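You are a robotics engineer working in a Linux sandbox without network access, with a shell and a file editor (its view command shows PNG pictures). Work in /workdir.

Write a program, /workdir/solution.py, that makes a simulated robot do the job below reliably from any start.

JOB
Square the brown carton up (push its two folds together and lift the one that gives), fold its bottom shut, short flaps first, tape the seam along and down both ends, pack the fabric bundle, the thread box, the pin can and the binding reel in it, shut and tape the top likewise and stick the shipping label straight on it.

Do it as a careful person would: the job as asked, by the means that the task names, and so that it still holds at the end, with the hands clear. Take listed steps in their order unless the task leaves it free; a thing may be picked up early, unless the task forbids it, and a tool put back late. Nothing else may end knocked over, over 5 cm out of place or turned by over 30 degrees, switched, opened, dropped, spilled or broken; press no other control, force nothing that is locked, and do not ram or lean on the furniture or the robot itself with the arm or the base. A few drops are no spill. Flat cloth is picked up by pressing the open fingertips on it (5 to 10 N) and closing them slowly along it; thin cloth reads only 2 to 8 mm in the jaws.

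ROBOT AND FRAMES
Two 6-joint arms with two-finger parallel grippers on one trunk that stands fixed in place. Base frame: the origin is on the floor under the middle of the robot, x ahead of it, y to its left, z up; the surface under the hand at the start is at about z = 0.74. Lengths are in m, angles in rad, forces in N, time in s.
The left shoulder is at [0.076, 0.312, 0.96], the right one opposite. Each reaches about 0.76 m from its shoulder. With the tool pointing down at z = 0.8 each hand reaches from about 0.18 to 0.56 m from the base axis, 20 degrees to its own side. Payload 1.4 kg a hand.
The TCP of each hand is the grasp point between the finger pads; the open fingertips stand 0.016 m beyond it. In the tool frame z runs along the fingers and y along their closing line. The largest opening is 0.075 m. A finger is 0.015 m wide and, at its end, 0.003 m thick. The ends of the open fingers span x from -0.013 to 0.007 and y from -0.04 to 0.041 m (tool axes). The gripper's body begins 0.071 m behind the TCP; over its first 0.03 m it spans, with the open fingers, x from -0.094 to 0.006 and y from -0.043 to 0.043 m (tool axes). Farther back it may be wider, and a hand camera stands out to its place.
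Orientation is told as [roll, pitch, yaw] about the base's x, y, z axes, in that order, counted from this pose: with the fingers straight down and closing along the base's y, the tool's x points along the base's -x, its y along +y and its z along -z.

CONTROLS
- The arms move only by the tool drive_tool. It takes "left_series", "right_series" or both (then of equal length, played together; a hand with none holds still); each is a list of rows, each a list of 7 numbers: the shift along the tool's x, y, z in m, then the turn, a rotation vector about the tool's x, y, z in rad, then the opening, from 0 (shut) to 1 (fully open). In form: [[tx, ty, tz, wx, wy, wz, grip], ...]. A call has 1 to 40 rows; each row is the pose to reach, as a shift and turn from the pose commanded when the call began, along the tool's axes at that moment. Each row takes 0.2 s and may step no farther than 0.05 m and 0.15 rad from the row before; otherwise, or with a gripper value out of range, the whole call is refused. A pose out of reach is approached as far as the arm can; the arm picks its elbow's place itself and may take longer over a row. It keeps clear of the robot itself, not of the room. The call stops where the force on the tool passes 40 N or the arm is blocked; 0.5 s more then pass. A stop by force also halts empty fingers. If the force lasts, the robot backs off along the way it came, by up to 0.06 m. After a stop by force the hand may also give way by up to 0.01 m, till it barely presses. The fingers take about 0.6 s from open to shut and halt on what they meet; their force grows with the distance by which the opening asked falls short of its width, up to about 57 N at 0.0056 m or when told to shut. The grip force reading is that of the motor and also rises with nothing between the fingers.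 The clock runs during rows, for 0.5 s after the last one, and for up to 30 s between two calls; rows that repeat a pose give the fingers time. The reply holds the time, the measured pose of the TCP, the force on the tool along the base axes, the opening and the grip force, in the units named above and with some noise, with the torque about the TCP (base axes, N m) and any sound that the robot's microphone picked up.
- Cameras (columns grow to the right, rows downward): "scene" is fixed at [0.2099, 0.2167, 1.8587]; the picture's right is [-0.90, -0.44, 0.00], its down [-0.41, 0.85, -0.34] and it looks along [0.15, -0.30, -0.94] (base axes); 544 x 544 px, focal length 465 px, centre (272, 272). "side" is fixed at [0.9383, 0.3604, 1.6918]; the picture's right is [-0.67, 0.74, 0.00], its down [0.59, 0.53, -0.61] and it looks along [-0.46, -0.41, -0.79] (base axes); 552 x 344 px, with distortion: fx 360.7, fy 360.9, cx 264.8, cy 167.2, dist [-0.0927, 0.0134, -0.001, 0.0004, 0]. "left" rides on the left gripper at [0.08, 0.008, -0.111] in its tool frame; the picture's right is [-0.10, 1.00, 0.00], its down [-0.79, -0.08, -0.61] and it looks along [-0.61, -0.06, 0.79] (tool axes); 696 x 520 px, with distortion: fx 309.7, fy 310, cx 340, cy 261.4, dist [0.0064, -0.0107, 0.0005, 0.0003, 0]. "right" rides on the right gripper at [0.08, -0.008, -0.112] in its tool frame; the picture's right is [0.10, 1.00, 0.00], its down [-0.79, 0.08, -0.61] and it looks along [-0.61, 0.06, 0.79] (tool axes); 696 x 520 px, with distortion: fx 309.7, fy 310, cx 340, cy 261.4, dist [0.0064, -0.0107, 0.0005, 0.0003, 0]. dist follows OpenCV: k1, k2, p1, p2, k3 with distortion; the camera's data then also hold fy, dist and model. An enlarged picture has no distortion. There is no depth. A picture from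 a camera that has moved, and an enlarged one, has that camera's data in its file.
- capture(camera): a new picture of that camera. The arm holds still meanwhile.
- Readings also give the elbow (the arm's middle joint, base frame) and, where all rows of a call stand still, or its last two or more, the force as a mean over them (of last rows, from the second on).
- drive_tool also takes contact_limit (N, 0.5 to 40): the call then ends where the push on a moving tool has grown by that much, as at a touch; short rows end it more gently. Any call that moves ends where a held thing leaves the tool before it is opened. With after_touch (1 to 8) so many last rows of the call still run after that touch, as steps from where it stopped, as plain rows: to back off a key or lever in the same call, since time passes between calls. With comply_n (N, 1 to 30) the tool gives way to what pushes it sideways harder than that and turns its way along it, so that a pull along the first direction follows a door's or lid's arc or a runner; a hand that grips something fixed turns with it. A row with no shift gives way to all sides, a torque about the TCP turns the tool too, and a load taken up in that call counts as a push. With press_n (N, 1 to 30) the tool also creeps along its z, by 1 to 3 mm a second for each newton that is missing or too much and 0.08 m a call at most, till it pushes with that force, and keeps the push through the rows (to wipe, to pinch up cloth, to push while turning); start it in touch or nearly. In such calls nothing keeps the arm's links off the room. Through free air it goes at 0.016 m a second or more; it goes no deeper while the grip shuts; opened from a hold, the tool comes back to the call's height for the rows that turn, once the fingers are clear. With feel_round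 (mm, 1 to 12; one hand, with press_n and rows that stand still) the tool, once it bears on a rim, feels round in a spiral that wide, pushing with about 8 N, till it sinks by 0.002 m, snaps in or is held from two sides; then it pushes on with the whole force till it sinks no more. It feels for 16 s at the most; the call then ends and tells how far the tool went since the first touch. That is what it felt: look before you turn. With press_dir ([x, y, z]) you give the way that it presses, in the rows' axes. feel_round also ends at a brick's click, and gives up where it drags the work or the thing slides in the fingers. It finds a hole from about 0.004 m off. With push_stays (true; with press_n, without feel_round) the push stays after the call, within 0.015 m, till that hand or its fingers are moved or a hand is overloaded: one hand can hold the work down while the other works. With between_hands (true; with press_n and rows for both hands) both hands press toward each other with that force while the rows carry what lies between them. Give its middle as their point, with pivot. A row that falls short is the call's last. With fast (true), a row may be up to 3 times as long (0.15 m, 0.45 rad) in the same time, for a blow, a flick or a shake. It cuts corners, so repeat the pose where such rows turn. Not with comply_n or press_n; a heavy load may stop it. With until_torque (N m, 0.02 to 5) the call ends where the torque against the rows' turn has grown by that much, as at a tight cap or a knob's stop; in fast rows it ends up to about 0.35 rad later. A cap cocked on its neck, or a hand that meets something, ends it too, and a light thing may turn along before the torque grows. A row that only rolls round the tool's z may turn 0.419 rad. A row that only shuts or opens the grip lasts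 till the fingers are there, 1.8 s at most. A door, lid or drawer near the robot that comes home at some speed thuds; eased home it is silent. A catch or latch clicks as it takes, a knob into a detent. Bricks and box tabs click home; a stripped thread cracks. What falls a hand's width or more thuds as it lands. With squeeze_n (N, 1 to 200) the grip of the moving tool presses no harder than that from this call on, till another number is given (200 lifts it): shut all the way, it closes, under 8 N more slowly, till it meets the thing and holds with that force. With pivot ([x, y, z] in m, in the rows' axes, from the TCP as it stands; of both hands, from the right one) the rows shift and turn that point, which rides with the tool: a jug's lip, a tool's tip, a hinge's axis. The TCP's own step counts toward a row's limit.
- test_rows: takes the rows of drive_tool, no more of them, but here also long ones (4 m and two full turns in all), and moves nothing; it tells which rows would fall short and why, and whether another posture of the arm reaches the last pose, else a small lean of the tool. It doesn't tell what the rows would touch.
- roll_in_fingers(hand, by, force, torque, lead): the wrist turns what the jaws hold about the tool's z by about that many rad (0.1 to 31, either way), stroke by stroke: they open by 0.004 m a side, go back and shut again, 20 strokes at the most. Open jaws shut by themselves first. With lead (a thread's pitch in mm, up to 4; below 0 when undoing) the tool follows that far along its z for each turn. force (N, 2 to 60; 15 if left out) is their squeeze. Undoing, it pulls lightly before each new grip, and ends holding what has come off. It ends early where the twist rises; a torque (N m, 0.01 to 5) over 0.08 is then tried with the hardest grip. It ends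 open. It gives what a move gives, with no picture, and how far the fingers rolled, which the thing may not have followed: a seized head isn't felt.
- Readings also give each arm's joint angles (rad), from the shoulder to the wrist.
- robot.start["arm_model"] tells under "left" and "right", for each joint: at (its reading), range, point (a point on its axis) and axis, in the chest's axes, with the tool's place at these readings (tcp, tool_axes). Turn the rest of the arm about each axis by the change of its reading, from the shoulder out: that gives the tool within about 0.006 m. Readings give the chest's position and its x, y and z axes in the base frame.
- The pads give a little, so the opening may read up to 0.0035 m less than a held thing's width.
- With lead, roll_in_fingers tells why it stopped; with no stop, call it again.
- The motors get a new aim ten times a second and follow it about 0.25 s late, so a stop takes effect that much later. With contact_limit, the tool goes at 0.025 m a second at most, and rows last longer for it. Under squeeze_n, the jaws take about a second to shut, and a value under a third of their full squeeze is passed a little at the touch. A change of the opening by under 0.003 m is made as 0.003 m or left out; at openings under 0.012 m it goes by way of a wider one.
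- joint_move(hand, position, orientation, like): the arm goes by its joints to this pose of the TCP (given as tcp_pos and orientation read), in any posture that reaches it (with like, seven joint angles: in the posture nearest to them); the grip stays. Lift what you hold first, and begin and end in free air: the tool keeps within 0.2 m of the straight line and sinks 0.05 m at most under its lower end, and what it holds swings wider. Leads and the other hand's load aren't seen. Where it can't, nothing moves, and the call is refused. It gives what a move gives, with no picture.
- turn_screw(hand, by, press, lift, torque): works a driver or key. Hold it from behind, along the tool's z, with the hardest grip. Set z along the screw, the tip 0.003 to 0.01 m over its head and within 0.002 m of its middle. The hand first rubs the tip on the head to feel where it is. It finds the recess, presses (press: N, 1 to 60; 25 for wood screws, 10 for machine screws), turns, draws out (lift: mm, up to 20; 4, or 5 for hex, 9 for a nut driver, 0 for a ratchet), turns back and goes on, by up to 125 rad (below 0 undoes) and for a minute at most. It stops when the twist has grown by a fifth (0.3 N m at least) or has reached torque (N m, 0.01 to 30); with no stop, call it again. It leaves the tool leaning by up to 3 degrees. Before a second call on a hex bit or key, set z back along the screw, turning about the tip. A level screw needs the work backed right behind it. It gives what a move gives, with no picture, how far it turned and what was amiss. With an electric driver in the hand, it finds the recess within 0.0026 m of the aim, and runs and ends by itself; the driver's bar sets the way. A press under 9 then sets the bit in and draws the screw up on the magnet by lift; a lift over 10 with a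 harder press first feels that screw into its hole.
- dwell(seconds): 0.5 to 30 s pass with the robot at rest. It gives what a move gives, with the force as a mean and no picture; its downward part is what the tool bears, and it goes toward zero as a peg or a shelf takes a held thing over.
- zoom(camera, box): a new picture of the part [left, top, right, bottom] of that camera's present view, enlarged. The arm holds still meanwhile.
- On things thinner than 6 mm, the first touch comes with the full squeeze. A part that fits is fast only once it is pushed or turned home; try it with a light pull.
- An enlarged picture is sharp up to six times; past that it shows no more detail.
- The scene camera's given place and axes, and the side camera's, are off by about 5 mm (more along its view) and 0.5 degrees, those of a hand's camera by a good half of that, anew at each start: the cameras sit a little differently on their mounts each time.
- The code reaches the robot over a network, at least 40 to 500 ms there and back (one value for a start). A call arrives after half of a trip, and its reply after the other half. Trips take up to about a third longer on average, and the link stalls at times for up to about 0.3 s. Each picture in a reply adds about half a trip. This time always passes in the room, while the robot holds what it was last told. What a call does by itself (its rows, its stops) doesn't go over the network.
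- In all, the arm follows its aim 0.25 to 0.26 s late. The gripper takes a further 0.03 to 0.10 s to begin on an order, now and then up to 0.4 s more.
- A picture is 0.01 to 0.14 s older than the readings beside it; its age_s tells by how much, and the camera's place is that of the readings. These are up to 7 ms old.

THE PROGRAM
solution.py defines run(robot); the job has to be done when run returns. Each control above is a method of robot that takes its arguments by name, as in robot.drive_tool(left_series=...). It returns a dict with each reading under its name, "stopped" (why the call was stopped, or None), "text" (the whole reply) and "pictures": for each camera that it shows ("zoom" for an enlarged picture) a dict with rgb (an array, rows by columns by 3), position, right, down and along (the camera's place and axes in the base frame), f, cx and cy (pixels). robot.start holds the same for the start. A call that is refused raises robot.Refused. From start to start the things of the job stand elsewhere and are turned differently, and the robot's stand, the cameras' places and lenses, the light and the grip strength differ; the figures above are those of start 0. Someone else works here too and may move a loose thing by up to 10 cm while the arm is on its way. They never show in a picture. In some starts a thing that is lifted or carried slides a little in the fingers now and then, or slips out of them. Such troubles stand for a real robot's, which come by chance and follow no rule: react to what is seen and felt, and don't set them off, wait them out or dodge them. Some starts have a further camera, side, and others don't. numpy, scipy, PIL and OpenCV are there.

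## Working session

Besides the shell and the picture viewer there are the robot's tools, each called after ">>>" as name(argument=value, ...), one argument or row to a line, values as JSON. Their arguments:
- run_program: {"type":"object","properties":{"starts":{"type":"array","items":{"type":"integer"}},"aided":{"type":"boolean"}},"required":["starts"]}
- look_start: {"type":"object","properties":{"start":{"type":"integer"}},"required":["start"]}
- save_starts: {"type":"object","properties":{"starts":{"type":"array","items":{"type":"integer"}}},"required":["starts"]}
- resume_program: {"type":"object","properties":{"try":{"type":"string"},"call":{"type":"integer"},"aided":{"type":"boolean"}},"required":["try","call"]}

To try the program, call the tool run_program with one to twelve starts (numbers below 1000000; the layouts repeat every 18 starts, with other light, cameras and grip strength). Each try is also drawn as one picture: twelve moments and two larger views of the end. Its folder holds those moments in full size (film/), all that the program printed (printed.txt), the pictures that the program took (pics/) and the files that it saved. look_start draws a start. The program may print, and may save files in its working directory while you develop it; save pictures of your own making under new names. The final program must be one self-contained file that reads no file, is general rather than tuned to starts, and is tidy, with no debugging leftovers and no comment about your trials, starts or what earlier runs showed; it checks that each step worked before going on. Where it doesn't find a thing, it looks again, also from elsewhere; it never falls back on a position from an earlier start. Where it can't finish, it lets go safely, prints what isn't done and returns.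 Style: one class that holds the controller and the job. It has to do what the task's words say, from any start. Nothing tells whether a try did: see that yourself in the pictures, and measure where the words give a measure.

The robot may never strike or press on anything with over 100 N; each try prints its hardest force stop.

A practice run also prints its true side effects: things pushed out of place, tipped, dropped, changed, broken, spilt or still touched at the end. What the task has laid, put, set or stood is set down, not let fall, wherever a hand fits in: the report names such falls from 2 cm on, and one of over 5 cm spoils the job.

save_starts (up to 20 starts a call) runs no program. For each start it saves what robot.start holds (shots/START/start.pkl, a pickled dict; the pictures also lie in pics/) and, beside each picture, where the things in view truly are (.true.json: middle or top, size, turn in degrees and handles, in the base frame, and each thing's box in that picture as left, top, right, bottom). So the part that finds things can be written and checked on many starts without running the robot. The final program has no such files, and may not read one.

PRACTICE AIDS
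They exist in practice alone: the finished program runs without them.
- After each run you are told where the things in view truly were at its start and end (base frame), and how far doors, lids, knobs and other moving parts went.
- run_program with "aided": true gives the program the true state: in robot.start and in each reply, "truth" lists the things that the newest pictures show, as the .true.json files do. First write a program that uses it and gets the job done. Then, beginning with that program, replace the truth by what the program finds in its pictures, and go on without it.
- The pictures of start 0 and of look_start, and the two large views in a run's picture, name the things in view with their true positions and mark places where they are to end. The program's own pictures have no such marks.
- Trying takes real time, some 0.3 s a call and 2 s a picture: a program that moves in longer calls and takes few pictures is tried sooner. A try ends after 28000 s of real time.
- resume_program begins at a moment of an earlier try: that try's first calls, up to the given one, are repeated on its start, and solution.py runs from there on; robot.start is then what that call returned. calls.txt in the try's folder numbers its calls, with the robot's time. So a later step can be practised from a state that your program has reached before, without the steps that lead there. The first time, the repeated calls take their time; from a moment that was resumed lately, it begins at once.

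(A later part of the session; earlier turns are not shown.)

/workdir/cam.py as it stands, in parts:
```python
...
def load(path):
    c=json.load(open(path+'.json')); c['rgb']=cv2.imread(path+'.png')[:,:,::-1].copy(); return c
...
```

>>> run_program(
  starts=[9],
  aided=true,
)

```text
start 9: the program ran to its end; ended at 24 s after 14 calls; force stops 0; side effects: wr carton is still touched; wr carton back is still touched; picture: runs/015_start9/film.png
truly, at the start (base frame, m): brown carton middle [0.456, 0.074, 0.742], turned -90.0 degrees; fabric bundle middle [0.356, 0.354, 0.756], turned -99.0 degrees; brown carton inside top [0.418, 0.074, 0.821], turned -90.0 degrees; thread box middle [0.44, 0.332, 0.755], turned 73.0 degrees; pin can middle [0.331, -0.262, 0.753], turned -1.0 degrees; binding reel middle [0.333, -0.344, 0.757], turned -143.0 degrees; shipping label middle [0.543, 0.277, 0.815], turned -90.0 degrees; brown carton back bottom flap middle [0.374, -0.082, 0.751], turned to 0.0 degrees (shut 90.0, open 0.0); brown carton back wall middle [0.457, -0.082, 0.751], turned to 178.0 degrees (shut 90.0, open 0.0); brown carton front bottom flap middle [0.373, 0.074, 0.742], turned to 0.0 degrees (shut 90.0, open 0.0); brown carton left bottom flap middle [0.376, 0.097, 0.748], turned to 0.0 degrees (shut 90.0, open 0.0); brown carton back top flap middle [0.541, -0.081, 0.751], turned to 0.0 degrees (shut 90.0, open 0.0); brown carton left wall middle [0.456, 0.098, 0.748], turned to 2.0 degrees (shut 90.0, open 0.0); brown carton front top flap middle [0.539, 0.075, 0.742], turned to 0.0 degrees (shut 90.0, open 0.0); brown carton left top flap middle [0.535, 0.098, 0.748], turned to 0.0 degrees (shut 90.0, open 0.0); red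 tape gun middle [0.588, -0.299, 0.769], turned 10.0 degrees
truly, at the end (base frame, m): brown carton middle [0.462, -0.013, 0.841], turned -91.0 degrees; fabric bundle middle [0.356, 0.354, 0.756], turned -99.0 degrees; thread box middle [0.44, 0.332, 0.755], turned 73.0 degrees; pin can middle [0.331, -0.262, 0.753], turned -1.0 degrees; binding reel middle [0.333, -0.344, 0.757], turned -143.0 degrees; shipping label middle [0.543, 0.277, 0.815], turned -90.0 degrees; brown carton right wall middle [0.46, -0.119, 0.747], turned to 79.1 degrees (shut 90.0, open 0.0); brown carton left wall middle [0.461, -0.066, 0.947], turned to 79.1 degrees (shut 90.0, open 0.0); brown carton back wall middle [0.459, -0.172, 0.853], turned to 100.9 degrees (shut 90.0, open 0.0); brown carton left bottom flap middle [0.381, -0.065, 0.947], turned to -0.0 degrees (shut 90.0, open 0.0); brown carton right bottom flap middle [0.38, -0.117, 0.747], turned to 0.4 degrees (shut 90.0, open 0.0); brown carton right top flap middle [0.539, -0.12, 0.747], turned to -0.0 degrees (shut 90.0, open 0.0); brown carton back bottom flap middle [0.375, -0.17, 0.853], turned to -0.0 degrees (shut 90.0, open 0.0); brown carton back top flap middle [0.542, -0.174, 0.853], turned to -0.0 degrees (shut 90.0, open 0.0); brown carton front bottom flap middle [0.379, -0.011, 0.841], turned to -0.0 degrees (shut 90.0, open 0.0); brown carton left top flap middle [0.54, -0.068, 0.947], turned to -0.0 degrees (shut 90.0, open 0.0)
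truly, parts that move: brown carton back bottom flap turns from 90 (shut) to 0 (open) degrees: 0 at the start, 0 to 0 on the way, -0 at the end; brown carton back wall turns from 90 (shut) to 0 (open) degrees: 178 at the start, 100.9 to 178 on the way, 100.9 at the end; brown carton front bottom flap turns from 90 (shut) to 0 (open) degrees: 0 at the start, 0 to 0 on the way, -0 at the end; brown carton left bottom flap turns from 90 (shut) to 0 (open) degrees: 0 at the start, 0 to 0 on the way, -0 at the end; brown carton back top flap turns from 90 (shut) to 0 (open) degrees: 0 at the start, 0 to 0 on the way, -0 at the end; brown carton left wall turns from 90 (shut) to 0 (open) degrees: 2 at the start, 2 to 79.1 on the way, 79.1 at the end; brown carton front top flap turns from 90 (shut) to 0 (open) degrees: 0 at the start, 0 to 0.1 on the way, 0 at the end; brown carton left top flap turns from 90 (shut) to 0 (open) degrees: 0 at the start, 0 to 0 on the way, -0 at the end
   l p [0.44  0.191 0.753] F [ 1.5 -0.8 -1.2]   r p [ 0.454 -0.194  0.756] F [ 0.5 -0.2 -5.1]
f1 h0: tilt 0 a 2.0 | f8 h0: tilt 0 a 2.0 | f10 h0.03: tilt 3 a 2.0 | f15 h0.06: tilt 8 a 2.0 | f20 h0.09: tilt 25 a 26.8 | 7  C [0.46, 0.062, 0.784] -91.0 25 bbf=-0 btf=-0 bw=153 fbf=-0 ftf=0 lbf=-0 ltf=-0 lw=27
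   l p [0.447 0.156 0.84 ] F [ -1.1 -17.3  -1.8]   r p [ 0.452 -0.184  0.756] F [ 0.  17.7 -7.5]
8 M=0.49 C [0.463, 0.036, 0.821] -91.0 51 bbf=-0 btf=-0 bw=127 fbf=-0 ftf=0 lbf=-0 ltf=-0 lw=53
   l p [0.45  0.105 0.912] F [ 0.6 -7.7 -6.3]   r p [ 0.453 -0.189  0.756] F [ 0.5  5.5 -9.6]
9 M=0.41 C [0.462, 0.019, 0.826] -91.0 56 bbf=-0 btf=-0 bw=121 fbf=-0 ftf=0 lbf=-0 ltf=-0 lw=59
   l p [0.449 0.082 0.922] F [-0.1 -4.9 -4.2]   r p [ 0.452 -0.204  0.756] F [ 1.6  9.3 -7.9]
   WARN ff left [0.3759 0.3282 1.837  0.5133 1.1896 2.1077] [0.4024 0.3518 1.8497 0.5281 1.1655 2.1005]
   WARN unreachable left -0.042
10 M=1.60 C [0.462, -0.005, 0.839] -91.0 71 bbf=-0 btf=-0 bw=105 fbf=-0 ftf=0 lbf=-0 ltf=-0 lw=75
   l p [0.447 0.039 0.947] F [  6.1 -10.5  -8.4]   r p [ 0.452 -0.205  0.756] F [ 1.4  9.1 -8.9]
   WARN ff left [0.4578 0.3612 1.7571 0.5325 1.2272 2.1855] [0.482  0.3892 1.7726 0.5547 1.2113 2.1781]
   WARN unreachable left -0.119
11 M=3.98 C [0.461, -0.008, 0.84] -90.0 72 bbf=-0 btf=-0 bw=104 fbf=-0 ftf=0 lbf=-0 ltf=-0 lw=76
   l p [0.446 0.035 0.948] F [ 12.3 -26.8 -26.1]   r p [ 0.452 -0.205  0.756] F [ 1.6  8.7 -9. ]
   WARN ff left [0.5359 0.4146 1.6723 0.5409 1.2648 2.2577] [0.5575 0.4471 1.6908 0.5726 1.2565 2.2502]
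   WARN unreachable left -0.191
12 M=6.60 C [0.462, -0.01, 0.84] -91.0 73 bbf=-0 btf=-0 bw=103 fbf=-0 ftf=0 lbf=-0 ltf=-0 lw=77
   l p [0.446 0.031 0.95 ] F [ 18.6 -43.2 -43.4]   r p [ 0.453 -0.205  0.756] F [ 1.8  8.2 -8.9]
   WARN ff left [0.6074 0.4849 1.5842 0.5403 1.3005 2.3223] [0.626  0.5218 1.6057 0.5833 1.2992 2.3146]
   WARN unreachable left -0.256
13 M=9.23 C [0.462, -0.013, 0.841] -91.0 75 bbf=-0 btf=-0 bw=101 fbf=-0 ftf=0 lbf=-0 ltf=-0 lw=79
   l p [0.447 0.024 0.952] F [ 24.2 -57.5 -58. ]   r p [ 0.453 -0.205  0.756] F [ 1.7  7.9 -9.5]
14  C [0.462, -0.013, 0.841] -91.0 75 bbf=-0 btf=-0 bw=101 fbf=-0 ftf=0 lbf=-0 ltf=-0 lw=79
```

```bash
cd /workdir && ls && cat lib0.py lib1.py
```

```text
cam.py
e1.py
e2.py
e3.py
kin.py
lib0.py
lib1.py
mk.py
mont.py
pics
runs
shots
solution.py
start0
t.py
v
import numpy as np, pickle
from scipy.spatial.transform import Rotation as Rot
np.set_printoptions(precision=4, suppress=True, linewidth=170)
X, Y, Z = np.eye(3)
DOWN = np.diag([-1., 1., -1.])
SIDE = {'left': 1., 'right': -1.}
LIM = np.array([[-2.58, 3.0], [-1.535, 2.059], [0.035, 3.054], [-1.535, 1.535], [0.035, 3.106], [-2.059, 2.059]])
def unit(v):
    v = np.asarray(v, float); return v / np.linalg.norm(v)
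def rot(axis, ang): return Rot.from_rotvec(unit(axis) * ang).as_matrix()
def rv(R): return Rot.from_matrix(R).as_rotvec()
def frame(z, x=None, y=None):
    z = unit(z)
    if x is not None:
        x = np.asarray(x, float); x = unit(x - z * (x @ z)); y = np.cross(z, x)
    else:
        y = np.asarray(y, float); y = unit(y - z * (y @ z)); x = np.cross(y, z)
    return np.column_stack([x, y, z])
def rpy2R(o): return Rot.from_euler('xyz', o).as_matrix() @ DOWN
def R2rpy(R): return Rot.from_matrix(R @ DOWN.T).as_euler('xyz')
L1, L2, A2, L3, LT, OT = 0.264, np.hypot(.245, .06), np.arctan2(.06, .245), 0.074, 0.1663, 0.044
R0 = np.array([[0, 0, 1.], [0, 1, 0], [-1, 0, 0]])
def fk(hand, q, full=False):
    s = SIDE[hand]
    Rb = rot(Z, -s * q[0])
    sh = np.array([.06, .3 * s, .96]) + Rb @ [.02, 0, 0]
    el = sh + Rb @ rot(Y, q[1]) @ [0, 0, L1]
    a = q[1] + q[2] - np.pi / 2
    w4 = el + Rb @ rot(Y, a) @ [.245, 0, .06]
    R4 = Rb @ rot(Y, a + q[3])
    w = w4 + R4 @ [L3, 0, 0]
    R = R4 @ rot(Z, s * (q[4] - np.pi / 2)) @ rot(X, -s * q[5]) @ R0
    p = w + R @ [OT, 0, LT]
    return (p, R, [sh, el, w4, w]) if full else (p, R)
def ik(hand, p, R):
    """joint angles and the smallest margin (rad) to a limit; negative = out of reach"""
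    s = SIDE[hand]
    w = p - R @ [OT, 0, LT]
    d = w - [.06, .3 * s, .96]
    yaw = np.arctan2(d[1], d[0])
    Rb = rot(Z, yaw)
    z = Rb.T @ R[:, 2]
    b = np.arcsin(np.clip(z[1], -1, 1))
    pitch = np.arctan2(-z[2], z[0])
    if pitch < -2.0: pitch += 2 * np.pi
    M = (Rb @ rot(Y, pitch) @ rot(Z, b)).T @ R @ R0.T
    roll = np.arctan2(M[2, 1], M[1, 1])
    r = np.hypot(d[0], d[1]) - .02 - L3 * np.cos(pitch); h = d[2] + L3 * np.sin(pitch)
    D = np.hypot(r, h)
    c = (D * D - L1 * L1 - L2 * L2) / (2 * L1 * L2)
    e = np.arccos(np.clip(c, -1, 1))
    q2 = np.arctan2(r, h) - np.arctan2(L2 * np.sin(e), L1 + L2 * np.cos(e))
    q3 = e + A2
    q = np.array([-s * yaw, q2, q3, pitch - (q2 + q3 - np.pi / 2), s * b + np.pi / 2, -s * roll])
    m = min((q - LIM[:, 0]).min(), (LIM[:, 1] - q).min(), (L1 + L2 - D) * 10)
    return q, m
def jac(hand, q):
    p, R = fk(hand, q); J = np.zeros((6, 6))
    for i in range(6):
        d = np.zeros(6); d[i] = 1e-5; p1, R1 = fk(hand, q + d)
        J[:3, i] = (p1 - p) / 1e-5; J[3:, i] = rv(R1 @ R.T) / 1e-5
    return J
class Ctl:
    def __init__(s, robot):
        s.r = robot; s.last = robot.start; s.n = 0; s.log = []
        s.cmd = {h: s.pose(h) for h in SIDE}
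        s.grip = {h: min(1., s.last[h + '_opening'] / .0749) for h in SIDE}
    def pose(s, h): return np.array(s.last[h + '_tcp_pos']), rpy2R(s.last[h + '_orientation'])
    def q(s, h): return np.array(s.last[h + '_joint angles'])[[0, 1, 3, 4, 5, 6]]
    def call(s, name, **k):
        r = getattr(s.r, name)(**k); s.n += 1
        if 'left_tcp_pos' in r or 'right_tcp_pos' in r: s.last = {**s.last, **r}
        if 'truth' in r: s.truth = {t['name']: t for t in r['truth']}
        s.log.append((name, {a: b for a, b in r.items() if a != 'pictures'}, dict(s.cmd)))
        return r
    def save(s): pickle.dump(s.log, open('log.pkl', 'wb'))
    def play(s, paths, **k):
        """paths: hand -> list of (p, R, grip)"""
        n = max(len(v) for v in paths.values())
        paths = {h: v + [v[-1]] * (n - len(v)) for h, v in paths.items()}
        for i in range(0, n, 40):
            a = {}
            for h, v in paths.items():
                p0, R0_ = s.cmd[h]
                a[h + '_series'] = [[*map(float, R0_.T @ (p - p0)), *map(float, rv(R0_.T @ R)), float(g)] for p, R, g in v[i:i + 40]]
            for h, v in paths.items():
                p, R, g = v[min(i + 39, n - 1)]; s.cmd[h] = (p, R); s.grip[h] = g
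            r = s.call('drive_tool', **a, **k)
            if r['stopped']:
                print('   STOPPED', s.n, r['stopped'])
                for h in paths: s.cmd[h] = s.pose(h)
                break
        return r
    def line(s, h, wps, v=.03, w=.1):
        p0, R0_ = s.cmd[h]; g0 = s.grip[h]; out = []
        for wp in wps:
            p, R, g = (list(wp) + [None, None])[:3]
            p = p0 if p is None else np.asarray(p, float); R = R0_ if R is None else R; g = g0 if g is None else g
            d = rv(R @ R0_.T); n = max(1, int(np.ceil(max(np.linalg.norm(p - p0) / v, np.linalg.norm(d) / w))))
            for i in range(1, n + 1):
                out.append((p0 + (p - p0) * i / n, Rot.from_rotvec(d * i / n).as_matrix() @ R0_, g0 + (g - g0) * i / n))
            p0, R0_, g0 = p, R, g
        m = min(ik(h, p, R)[1] for p, R, g in out)
        if m < 0: print('   WARN unreachable', h, round(m, 3))
        return out
    def jline(s, h, wps, v=.04, w=.12):
        q0 = ik(h, *s.cmd[h])[0]; g0 = s.grip[h]; out = []
        for wp in wps:
            p, R, g = (list(wp) + [None])[:3]; g = g0 if g is None else g
            q, m = ik(h, np.asarray(p, float), R)
            if m < 0: print('   WARN unreachable', h, round(m, 3), q)
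            q = np.clip(q, LIM[:, 0], LIM[:, 1])
            T = [fk(h, q0 + (q - q0) * t) for t in np.linspace(0, 1, 21)]
            n = max(1, int(np.ceil(20 * max(max(np.linalg.norm(a[0] - b[0]) / v, np.linalg.norm(rv(a[1] @ b[1].T)) / w) for a, b in zip(T, T[1:])))))
            out += [(*fk(h, q0 + (q - q0) * i / n), g0 + (g - g0) * i / n) for i in range(1, n + 1)]
            q0, g0 = q, g
        return out
    def go(s, h, *wps, v=.03, w=.1, **k): return s.play({h: s.line(h, wps, v, w)}, **k)
    def jgo(s, h, *wps, **k): return s.play({h: s.jline(h, wps)}, **k)
    def st(s, h, tag=''):
        p, R = s.pose(h); c = s.cmd[h]
        print(f"{s.n} {tag} {h[0]} p {p} err {(p - c[0]) * 1000} rerr {np.degrees(rv(R @ c[1].T)).round(1)} F {s.last[h + '_ft_force']} op {s.last[h + '_opening']} gf {s.last[h + '_grasp_force']}")
CAM_P = {'left': np.array([.08, .008, -.111]), 'right': np.array([.08, -.008, -.112])}
CAM_Z = {'left': unit([-.61, -.06, .79]), 'right': unit([-.61, .06, .79])}
def view(h, target, dist, R):
    """TCP place so that the hand camera looks at target from dist"""
    return np.asarray(target) - R @ (CAM_P[h] + CAM_Z[h] * dist)
def T(c, tag='', cap=None):
    if cap: c.call('capture', camera=cap)
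    t = c.truth; b = t.get('brown carton', {})
    print(c.n, tag, 'C', b.get('centre'), b.get('yaw'), b.get('tilt'), ' '.join(''.join(w[0] for w in n.split()[2:]) + f"={v['now']:.0f}" for n, v in sorted(t.items()) if 'now' in v))
KQ = np.array([80, 80, 80, 10, 10, 10.]); FR = np.array([.005, .018, .018, .015, .007, .008])
def ff(h, p, R, F):
    q, m = ik(h, np.asarray(p, float), R)
    qc = q + jac(h, q)[:3].T @ np.asarray(F, float) / KQ
    if m < 0 or (qc < LIM[:, 0]).any() or (qc > LIM[:, 1]).any() or qc[2] < A2: print('   WARN ff', h, q, qc)
    return fk(h, qc)
def force(c, h):
    """force that the tool exerts"""
    q = c.q(h); e = ik(h, *c.cmd[h])[0] - q
    w = 1 / (FR * KQ)
    return np.linalg.lstsq(jac(h, q)[:3].T * w[:, None], e * KQ * w, rcond=None)[0]
def S(c, *hs):
    for h in hs: print(f'   {h[0]} p', c.pose(h)[0].round(3), 'F', force(c, h).round(1), end='')
    print()
def W(h, p, R, F=(0, 0, 0), g=None): return (*ff(h, p, R, F), g)
def zoom_at(c, cam, P, half):
    if cam in SIDE:
        p, R = c.pose(cam); S0 = c.r.start['pictures'][cam] if 'pictures' in c.r.start and cam in c.r.start['pictures'] else None
        s = -SIDE[cam]
        A = np.array([unit([.10 * s, 1, 0]), unit([-.79, .08 * s, -.61]), CAM_Z[cam]]) @ R.T
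        v = A @ (np.asarray(P) - p - R @ CAM_P[cam]); u = v[:2] / v[2] * 310 + [340, 261]; r = half / v[2] * 310; size = (696, 520)
    else:
        if cam not in c.__dict__.setdefault('fix', {}): c.fix[cam] = c.call('capture', camera=cam)['pictures'][cam]
        S0 = c.fix[cam]
        v = np.array([S0['right'], S0['down'], S0['along']]) @ (np.asarray(P) - S0['position']); u = v[:2] / v[2] * S0['f'] + [S0['cx'], S0['cy']]; r = half / v[2] * S0['f']; size = S0['rgb'].shape[1::-1]
    k = size[1] / size[0]
    box = [max(0, u[0] - r), max(0, u[1] - r * k), min(size[0], u[0] + r), min(size[1], u[1] + r * k)]
    return c.call('zoom', camera=cam, box=[int(b) for b in box])
def resume(c, log, n):
    c.cmd = {h: (np.array(v[0]), np.array(v[1])) for h, v in log.items()}
```

```bash
cd /workdir && cat e2.py mk.py cam.py mont.py && ls runs runs/015_start9 && cat runs/015_start9/printed.txt
```

```text
def run(robot):
    c = Ctl(robot)
    RR = frame([0.1,0.0,-1], x=[-1,0,0]); RL = frame([0.0,-0.2,-1], y=[-1,0,0])
    x=.45
    c.play({'right': c.jline('right', [([x,-.197,.85], RR, 0.02), ([x,-.197,.775], RR, 0.02)]), 'left': c.jline('left', [([.40,.19,.9], RL, .5), ([.43,.19,.775], RL, .5)])})
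    c.play({'right': c.line('right', [([x,-.197,.745],)],v=.01), 'left': c.line('left', [([x,.19,.742],)],v=.01)}); S(c,'left','right')
    zl=c.pose('left')[0][2]+.001; zr=c.pose('right')[0][2]; pr=c.pose('right')[0]
    def both(h,f):
        p=np.array([x,pr[1]+np.sqrt(.365**2-h*h),zl+h]); d=unit([0,pr[1]-p[1],-h])*f
        c.play({'left': c.line('left', [W('left',p,RL,d)],v=.008), 'right': c.line('right', [W('right',pr,RR,[0,-d[1],-8])],v=.008)})
        a=c.truth['brown carton left wall']['now']; print(f"f{f} h{h}: tilt {c.truth['brown carton']['tilt']} a {a}",end=' | ')
        return a
    for h,f in ((0,1),(0,8),(.03,10),(.06,15),(.09,20),(.12,20),(.15,20),(.18,20),(.18,24)):
        if both(h,f)>10: break
    T(c); S(c,'left','right')
    def arc(a,f,RR,RL):
        a=np.radians(a); p=np.array([x,pr[1]+.166+.203*np.cos(a),.75+.203*np.sin(a)]); d=unit([0,pr[1]-p[1],.75-p[2]])*f
        c.play({'left': c.line('left', [W('left',p,RL,d)],v=.008,w=.06), 'right': c.line('right', [W('right',pr-[0,0,.004],RR,[0,-d[1],-8])],v=.008,w=.06)})
        F=force(c,'left'); a=np.radians(c.truth['brown carton left wall']['now'])
        T(c,'M=%.2f'%(-F[1]*.203*np.sin(a)+F[2]*.203*np.cos(a))); S(c,'left','right')
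    RR2=frame([0.1,1,-1], x=[-1,0,0]); RL2=frame([0.3,-0.6,-1], y=[-1,0,0])
    arc(50,7,RR,RL); arc(55,7,RR2,RL)
    for a in (70,80,90,100): arc(a,7,RR2,RL2)
    T(c,'','side')
    c.save()
#!/usr/bin/env python3
"""mk.py exp.py [run call]: build solution.py; with run+call embeds the commanded poses at that call as CMD"""
import sys,pickle,glob
s=open('lib0.py').read()+open('lib1.py').read()
if len(sys.argv)>2:
    d=glob.glob(f'runs/{int(sys.argv[2]):03d}_*')[0]; log=pickle.load(open(d+'/log.pkl','rb')); n=int(sys.argv[3]); e=log[n-1] if n>0 else log[-1]
    s+='CMD='+repr({h:(v[0].tolist(),v[1].tolist()) for h,v in e[2].items()})+'\n'
    print(d,len(log),open(d+'/calls.txt').read().splitlines()[-1])
open('solution.py','w').write(s+open(sys.argv[1]).read())
import numpy as np, json, cv2
from lib0 import *
def load(path):
    c=json.load(open(path+'.json')); c['rgb']=cv2.imread(path+'.png')[:,:,::-1].copy(); return c
def cR(c): return np.array([c['right'],c['down'],c['along']],float)
def proj(c,P):
    P=np.atleast_2d(P); v=(P-c['position'])@cR(c).T; x=v[:,:2]/v[:,2:]
    if 'dist' in c:
        k1,k2,p1,p2,k3=c['dist']; r2=(x**2).sum(1,keepdims=True); x=x*(1+k1*r2+k2*r2**2)
    return x*[c['f'],c.get('fy',c['f'])]+[c['cx'],c['cy']]
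def back(c,uv,z):
    uv=np.atleast_2d(np.array(uv,float)); x=(uv-[c['cx'],c['cy']])/[c['f'],c.get('fy',c['f'])]
    d=np.c_[x,np.ones(len(x))]@cR(c); t=(z-c['position'][2])/d[:,2]
    return c['position']+d*t[:,None]
#!/usr/bin/env python3
"""mont.py out.png cols width files..."""
import sys
from PIL import Image, ImageDraw
out, cols, w = sys.argv[1], int(sys.argv[2]), int(sys.argv[3])
ims=[]
for f in sys.argv[4:]:
    im=Image.open(f).convert('RGB'); h=int(im.height*w/im.width); im=im.resize((w,h),Image.LANCZOS)
    d=ImageDraw.Draw(im); d.rectangle([0,0,110,12],fill=(0,0,0)); d.text((2,0),f.split('/')[-1][:-4],fill=(255,255,0)); ims.append(im)
rows=[ims[i:i+cols] for i in range(0,len(ims),cols)]
H=sum(max(i.height for i in r) for r in rows)
W=Image.new('RGB',(w*cols,H)); y=0
for r in rows:
    for k,i in enumerate(r): W.paste(i,(k*w,y))
    y+=max(i.height for i in r)
W.save(out)
runs:
002_start9
003_start9
004_start9
005_start9
006_start9
007_start9
008_start9
009_start9
010_start9
011_start9
012_start9
013_start9
014_start9
015_start9

runs/015_start9:
calls.txt
film
film.png
log.pkl
pics
printed.txt
solution.py
   l p [0.44  0.191 0.753] F [ 1.5 -0.8 -1.2]   r p [ 0.454 -0.194  0.756] F [ 0.5 -0.2 -5.1]
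f1 h0: tilt 0 a 2.0 | f8 h0: tilt 0 a 2.0 | f10 h0.03: tilt 3 a 2.0 | f15 h0.06: tilt 8 a 2.0 | f20 h0.09: tilt 25 a 26.8 | 7  C [0.46, 0.062, 0.784] -91.0 25 bbf=-0 btf=-0 bw=153 fbf=-0 ftf=0 lbf=-0 ltf=-0 lw=27
   l p [0.447 0.156 0.84 ] F [ -1.1 -17.3  -1.8]   r p [ 0.452 -0.184  0.756] F [ 0.  17.7 -7.5]
8 M=0.49 C [0.463, 0.036, 0.821] -91.0 51 bbf=-0 btf=-0 bw=127 fbf=-0 ftf=0 lbf=-0 ltf=-0 lw=53
   l p [0.45  0.105 0.912] F [ 0.6 -7.7 -6.3]   r p [ 0.453 -0.189  0.756] F [ 0.5  5.5 -9.6]
9 M=0.41 C [0.462, 0.019, 0.826] -91.0 56 bbf=-0 btf=-0 bw=121 fbf=-0 ftf=0 lbf=-0 ltf=-0 lw=59
   l p [0.449 0.082 0.922] F [-0.1 -4.9 -4.2]   r p [ 0.452 -0.204  0.756] F [ 1.6  9.3 -7.9]
   WARN ff left [0.3759 0.3282 1.837  0.5133 1.1896 2.1077] [0.4024 0.3518 1.8497 0.5281 1.1655 2.1005]
   WARN unreachable left -0.042
10 M=1.60 C [0.462, -0.005, 0.839] -91.0 71 bbf=-0 btf=-0 bw=105 fbf=-0 ftf=0 lbf=-0 ltf=-0 lw=75
   l p [0.447 0.039 0.947] F [  6.1 -10.5  -8.4]   r p [ 0.452 -0.205  0.756] F [ 1.4  9.1 -8.9]
   WARN ff left [0.4578 0.3612 1.7571 0.5325 1.2272 2.1855] [0.482  0.3892 1.7726 0.5547 1.2113 2.1781]
   WARN unreachable left -0.119
11 M=3.98 C [0.461, -0.008, 0.84] -90.0 72 bbf=-0 btf=-0 bw=104 fbf=-0 ftf=0 lbf=-0 ltf=-0 lw=76
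   l p [0.446 0.035 0.948] F [ 12.3 -26.8 -26.1]   r p [ 0.452 -0.205  0.756] F [ 1.6  8.7 -9. ]
   WARN ff left [0.5359 0.4146 1.6723 0.5409 1.2648 2.2577] [0.5575 0.4471 1.6908 0.5726 1.2565 2.2502]
   WARN unreachable left -0.191
12 M=6.60 C [0.462, -0.01, 0.84] -91.0 73 bbf=-0 btf=-0 bw=103 fbf=-0 ftf=0 lbf=-0 ltf=-0 lw=77
   l p [0.446 0.031 0.95 ] F [ 18.6 -43.2 -43.4]   r p [ 0.453 -0.205  0.756] F [ 1.8  8.2 -8.9]
   WARN ff left [0.6074 0.4849 1.5842 0.5403 1.3005 2.3223] [0.626  0.5218 1.6057 0.5833 1.2992 2.3146]
   WARN unreachable left -0.256
13 M=9.23 C [0.462, -0.013, 0.841] -91.0 75 bbf=-0 btf=-0 bw=101 fbf=-0 ftf=0 lbf=-0 ltf=-0 lw=79
   l p [0.447 0.024 0.952] F [ 24.2 -57.5 -58. ]   r p [ 0.453 -0.205  0.756] F [ 1.7  7.9 -9.5]
14  C [0.462, -0.013, 0.841] -91.0 75 bbf=-0 btf=-0 bw=101 fbf=-0 ftf=0 lbf=-0 ltf=-0 lw=79
```

View /workdir/runs/015_start9/film.png

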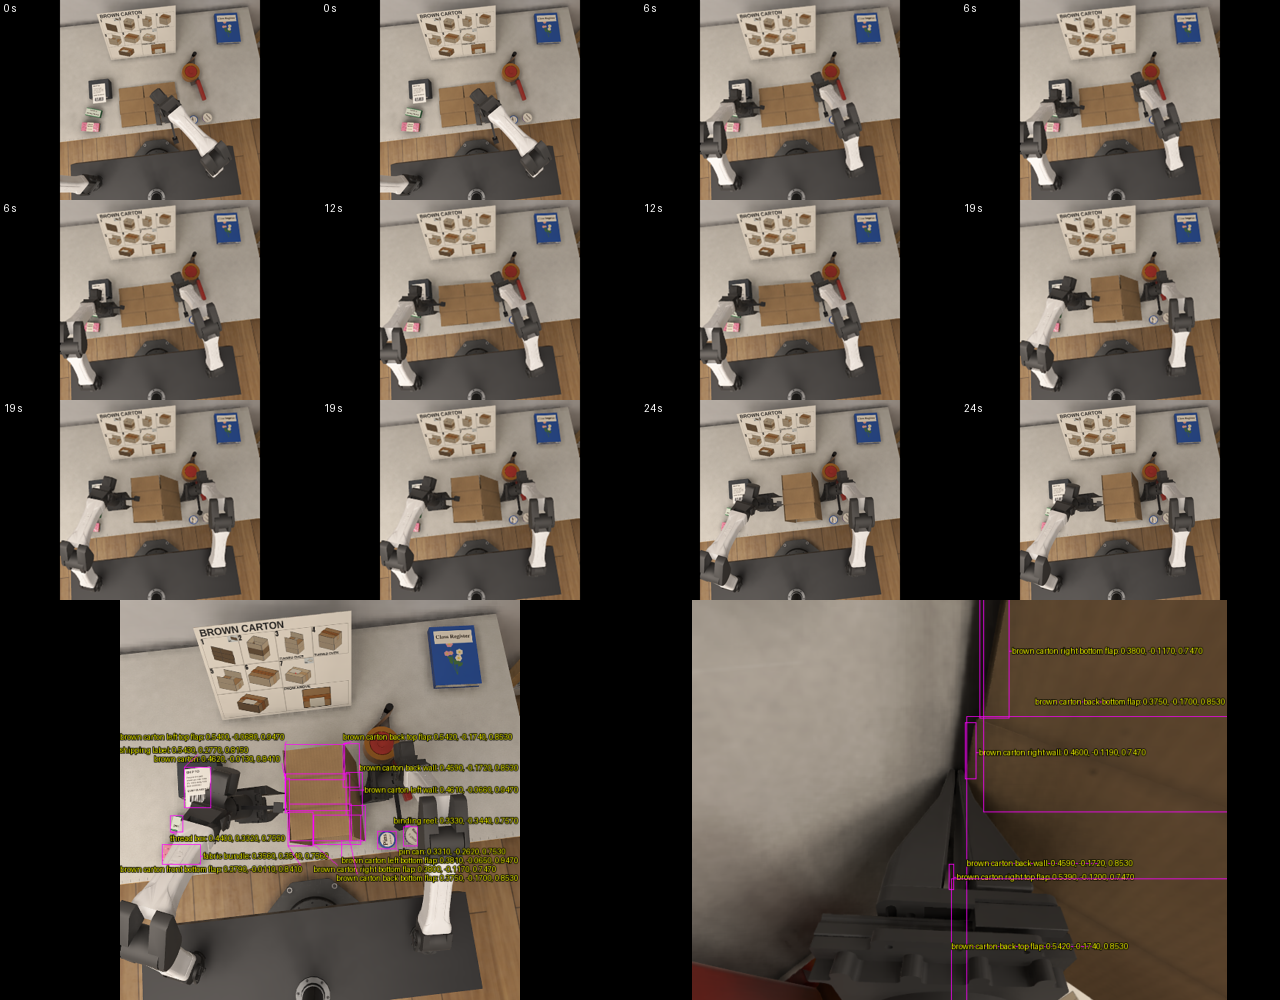

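```bash
cd /workdir && ls v pics shots/9 shots/9/pics runs/015_start9/pics; cat e3.py; python3 - <<'E'
import json
for t in json.load(open('shots/9/pics/'+sorted(__import__('os').listdir('shots/9/pics'))[-1])): print(t)
E
```

```text
pics:

runs/015_start9/pics:
000_left.json
000_left.png
000_right.json
000_right.png
000_scene.json
000_scene.png
000_side.json
000_side.png
017_side.json
017_side.png

shots/9:
pics
start.pkl

shots/9/pics:
000_left.json
000_left.png
000_left.true.json
000_right.json
000_right.png
000_right.true.json
000_scene.json
000_scene.png
000_scene.true.json
000_side.json
000_side.png
000_side.true.json

v:
a.png
all0.png
all1.png
all2.png
b.png
def run(robot):
    c = Ctl(robot)
    S = robot.start['pictures']['scene']
    def shot(h):
        p, R = c.pose(h); m = p + R @ [-.01, 0, -.1]
        v = np.array([S['right'], S['down'], S['along']]) @ (m - S['position'])
        u = v[:2] / v[2] * S['f'] + 272; r = .16 / v[2] * S['f']
        c.call('zoom', camera='scene', box=[int(u[0] - r), int(u[1] - r), int(u[0] + r), int(u[1] + r)]); c.st(h)
    p = np.array([.55, -.12, 1.0])
    d = unit(S['position'] - (p - [.1, 0, 0]))
    z = unit(X - d * (X @ d))
    c.jgo('right', (p, frame(z, x=-d), 1)); shot('right')
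    c.go('right', (None, None, 0), (None, None, 0), (None, None, 0), (None, None, 0)); shot('right')
    c.jgo('right', (p, frame(z, y=d), 0)); shot('right')
    c.save()
time_s
things
```

```bash
cd /workdir && for d in runs/00[2-6]*; do echo $d; ls $d/pics | grep png | tr '\n' ' '; echo; done; python3 - <<'E'
import json
for t in json.load(open('shots/9/pics/000_scene.true.json'))['things']: print(t)
E
```

```text
runs/002_start9
000_left.png 000_right.png 000_scene.png 000_side.png 001_zoom.png 002_zoom.png 003_zoom.png 004_zoom.png 005_zoom.png 006_zoom.png 007_zoom.png 008_zoom.png 009_side.png 
runs/003_start9
000_left.png 000_right.png 000_scene.png 000_side.png 002_right.png 004_right.png 007_right.png 009_right.png 012_right.png 014_right.png 018_left.png 020_left.png 021_zoom.png 022_zoom.png 
runs/004_start9
000_left.png 000_right.png 000_scene.png 000_side.png 011_scene.png 013_side.png 015_side.png 017_side.png 020_side.png 022_side.png 024_side.png 027_side.png 029_side.png 
runs/005_start9
000_left.png 000_right.png 000_scene.png 000_side.png 002_zoom.png 005_zoom.png 007_zoom.png 
runs/006_start9
000_left.png 000_right.png 000_scene.png 000_side.png 015_side.png 
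{'name': 'brown carton', 'centre': [0.456, 0.074, 0.742], 'size': [0.203, 0.087, 0.004], 'yaw': -90.0, 'tilt': 0, 'foot_top_z': [0.74, 0.743]}
{'name': 'fabric bundle', 'centre': [0.356, 0.354, 0.756], 'size': [0.104, 0.053, 0.033], 'yaw': -99.0, 'tilt': 0, 'foot_top_z': [0.74, 0.773], 'box': [57, 332, 111, 359]}
{'name': 'brown carton inside', 'top': [0.418, 0.074, 0.821], 'size': [0.191, 0.144], 'yaw': -90.0}
{'name': 'thread box', 'centre': [0.44, 0.332, 0.755], 'size': [0.09, 0.046, 0.03], 'yaw': 73.0, 'tilt': 0, 'foot_top_z': [0.74, 0.77], 'box': [68, 293, 116, 321]}
{'name': 'pin can', 'centre': [0.331, -0.262, 0.753], 'size': [0.052, 0.052, 0.026], 'yaw': -1.0, 'tilt': 0, 'foot_top_z': [0.74, 0.766], 'box': [354, 314, 375, 336]}
{'name': 'binding reel', 'centre': [0.333, -0.344, 0.757], 'size': [0.055, 0.054, 0.034], 'yaw': -143.0, 'tilt': 0, 'foot_top_z': [0.74, 0.774], 'box': [385, 308, 414, 334]}
{'name': 'shipping label', 'centre': [0.543, 0.277, 0.815], 'size': [0.076, 0.114, 0.0], 'yaw': -90.0, 'tilt': 0, 'foot_top_z': [0.814, 0.816], 'box': [87, 227, 126, 282]}
{'name': 'brown carton back bottom flap', 'centre': [0.374, -0.082, 0.751], 'handles': [[0.343, -0.115, 0.751]], 'moves': 'turns', 'axis': [0.01, -1.0, 0.0], 'pivot': [0.414, -0.082, 0.751], 'now': 0.0, 'shut_open': [90.0, 0.0], 'box': [234, 301, 300, 339]}
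{'name': 'brown carton back wall', 'centre': [0.457, -0.082, 0.751], 'moves': 'turns', 'axis': [-1.0, -0.01, 0.0], 'pivot': [0.458, -0.183, 0.749], 'now': 178.0, 'shut_open': [90.0, 0.0], 'box': [228, 255, 320, 304]}
{'name': 'brown carton front bottom flap', 'centre': [0.373, 0.074, 0.742], 'handles': [[0.341, 0.106, 0.742]], 'moves': 'turns', 'axis': [-0.01, 1.0, 0.0], 'pivot': [0.412, 0.074, 0.742], 'now': 0.0, 'shut_open': [90.0, 0.0], 'box': [168, 304, 252, 347]}
{'name': 'brown carton left bottom flap', 'centre': [0.376, 0.097, 0.748], 'handles': [[0.345, 0.072, 0.749]], 'moves': 'turns', 'axis': [0.01, -1.0, 0.03], 'pivot': [0.416, 0.098, 0.748], 'now': 0.0, 'shut_open': [90.0, 0.0], 'box': [165, 302, 235, 346]}
{'name': 'brown carton back top flap', 'centre': [0.541, -0.081, 0.751], 'handles': [[0.572, -0.081, 0.751]], 'moves': 'turns', 'axis': [-0.01, 1.0, 0.0], 'pivot': [0.501, -0.081, 0.751], 'now': 0.0, 'shut_open': [90.0, 0.0], 'box': [227, 222, 316, 265]}
{'name': 'brown carton left wall', 'centre': [0.456, 0.098, 0.748], 'moves': 'turns', 'axis': [-1.0, -0.01, 0.0], 'pivot': [0.456, 0.02, 0.749], 'now': 2.0, 'shut_open': [90.0, 0.0], 'box': [161, 267, 232, 311]}
{'name': 'brown carton front top flap', 'centre': [0.539, 0.075, 0.742], 'handles': [[0.571, 0.075, 0.742]], 'moves': 'turns', 'axis': [0.01, -1.0, 0.0], 'pivot': [0.5, 0.075, 0.742], 'now': 0.0, 'shut_open': [90.0, 0.0], 'box': [160, 233, 230, 266]}
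{'name': 'brown carton left top flap', 'centre': [0.535, 0.098, 0.748], 'handles': [[0.567, 0.099, 0.748]], 'moves': 'turns', 'axis': [-0.01, 1.0, -0.03], 'pivot': [0.496, 0.098, 0.748], 'now': 0.0, 'shut_open': [90.0, 0.0], 'box': [160, 234, 228, 276]}
{'name': 'red tape gun', 'centre': [0.588, -0.299, 0.769], 'size': [0.307, 0.125, 0.058], 'yaw': 10.0, 'tilt': 0, 'foot_top_z': [0.74, 0.798], 'handles': [[0.499, -0.333, 0.769]], 'box': [330, 140, 398, 274]}
```

```bash
cd /workdir && python3 mont.py v/a.png 3 520 runs/002_start9/pics/00[1-8]_zoom.png && python3 mont.py v/b.png 3 520 runs/003_start9/pics/0{02,04,07,09,12,14}_right.png runs/003_start9/pics/0{18,20}_left.png runs/003_start9/pics/021_zoom.png
```

```text
(no output)
```

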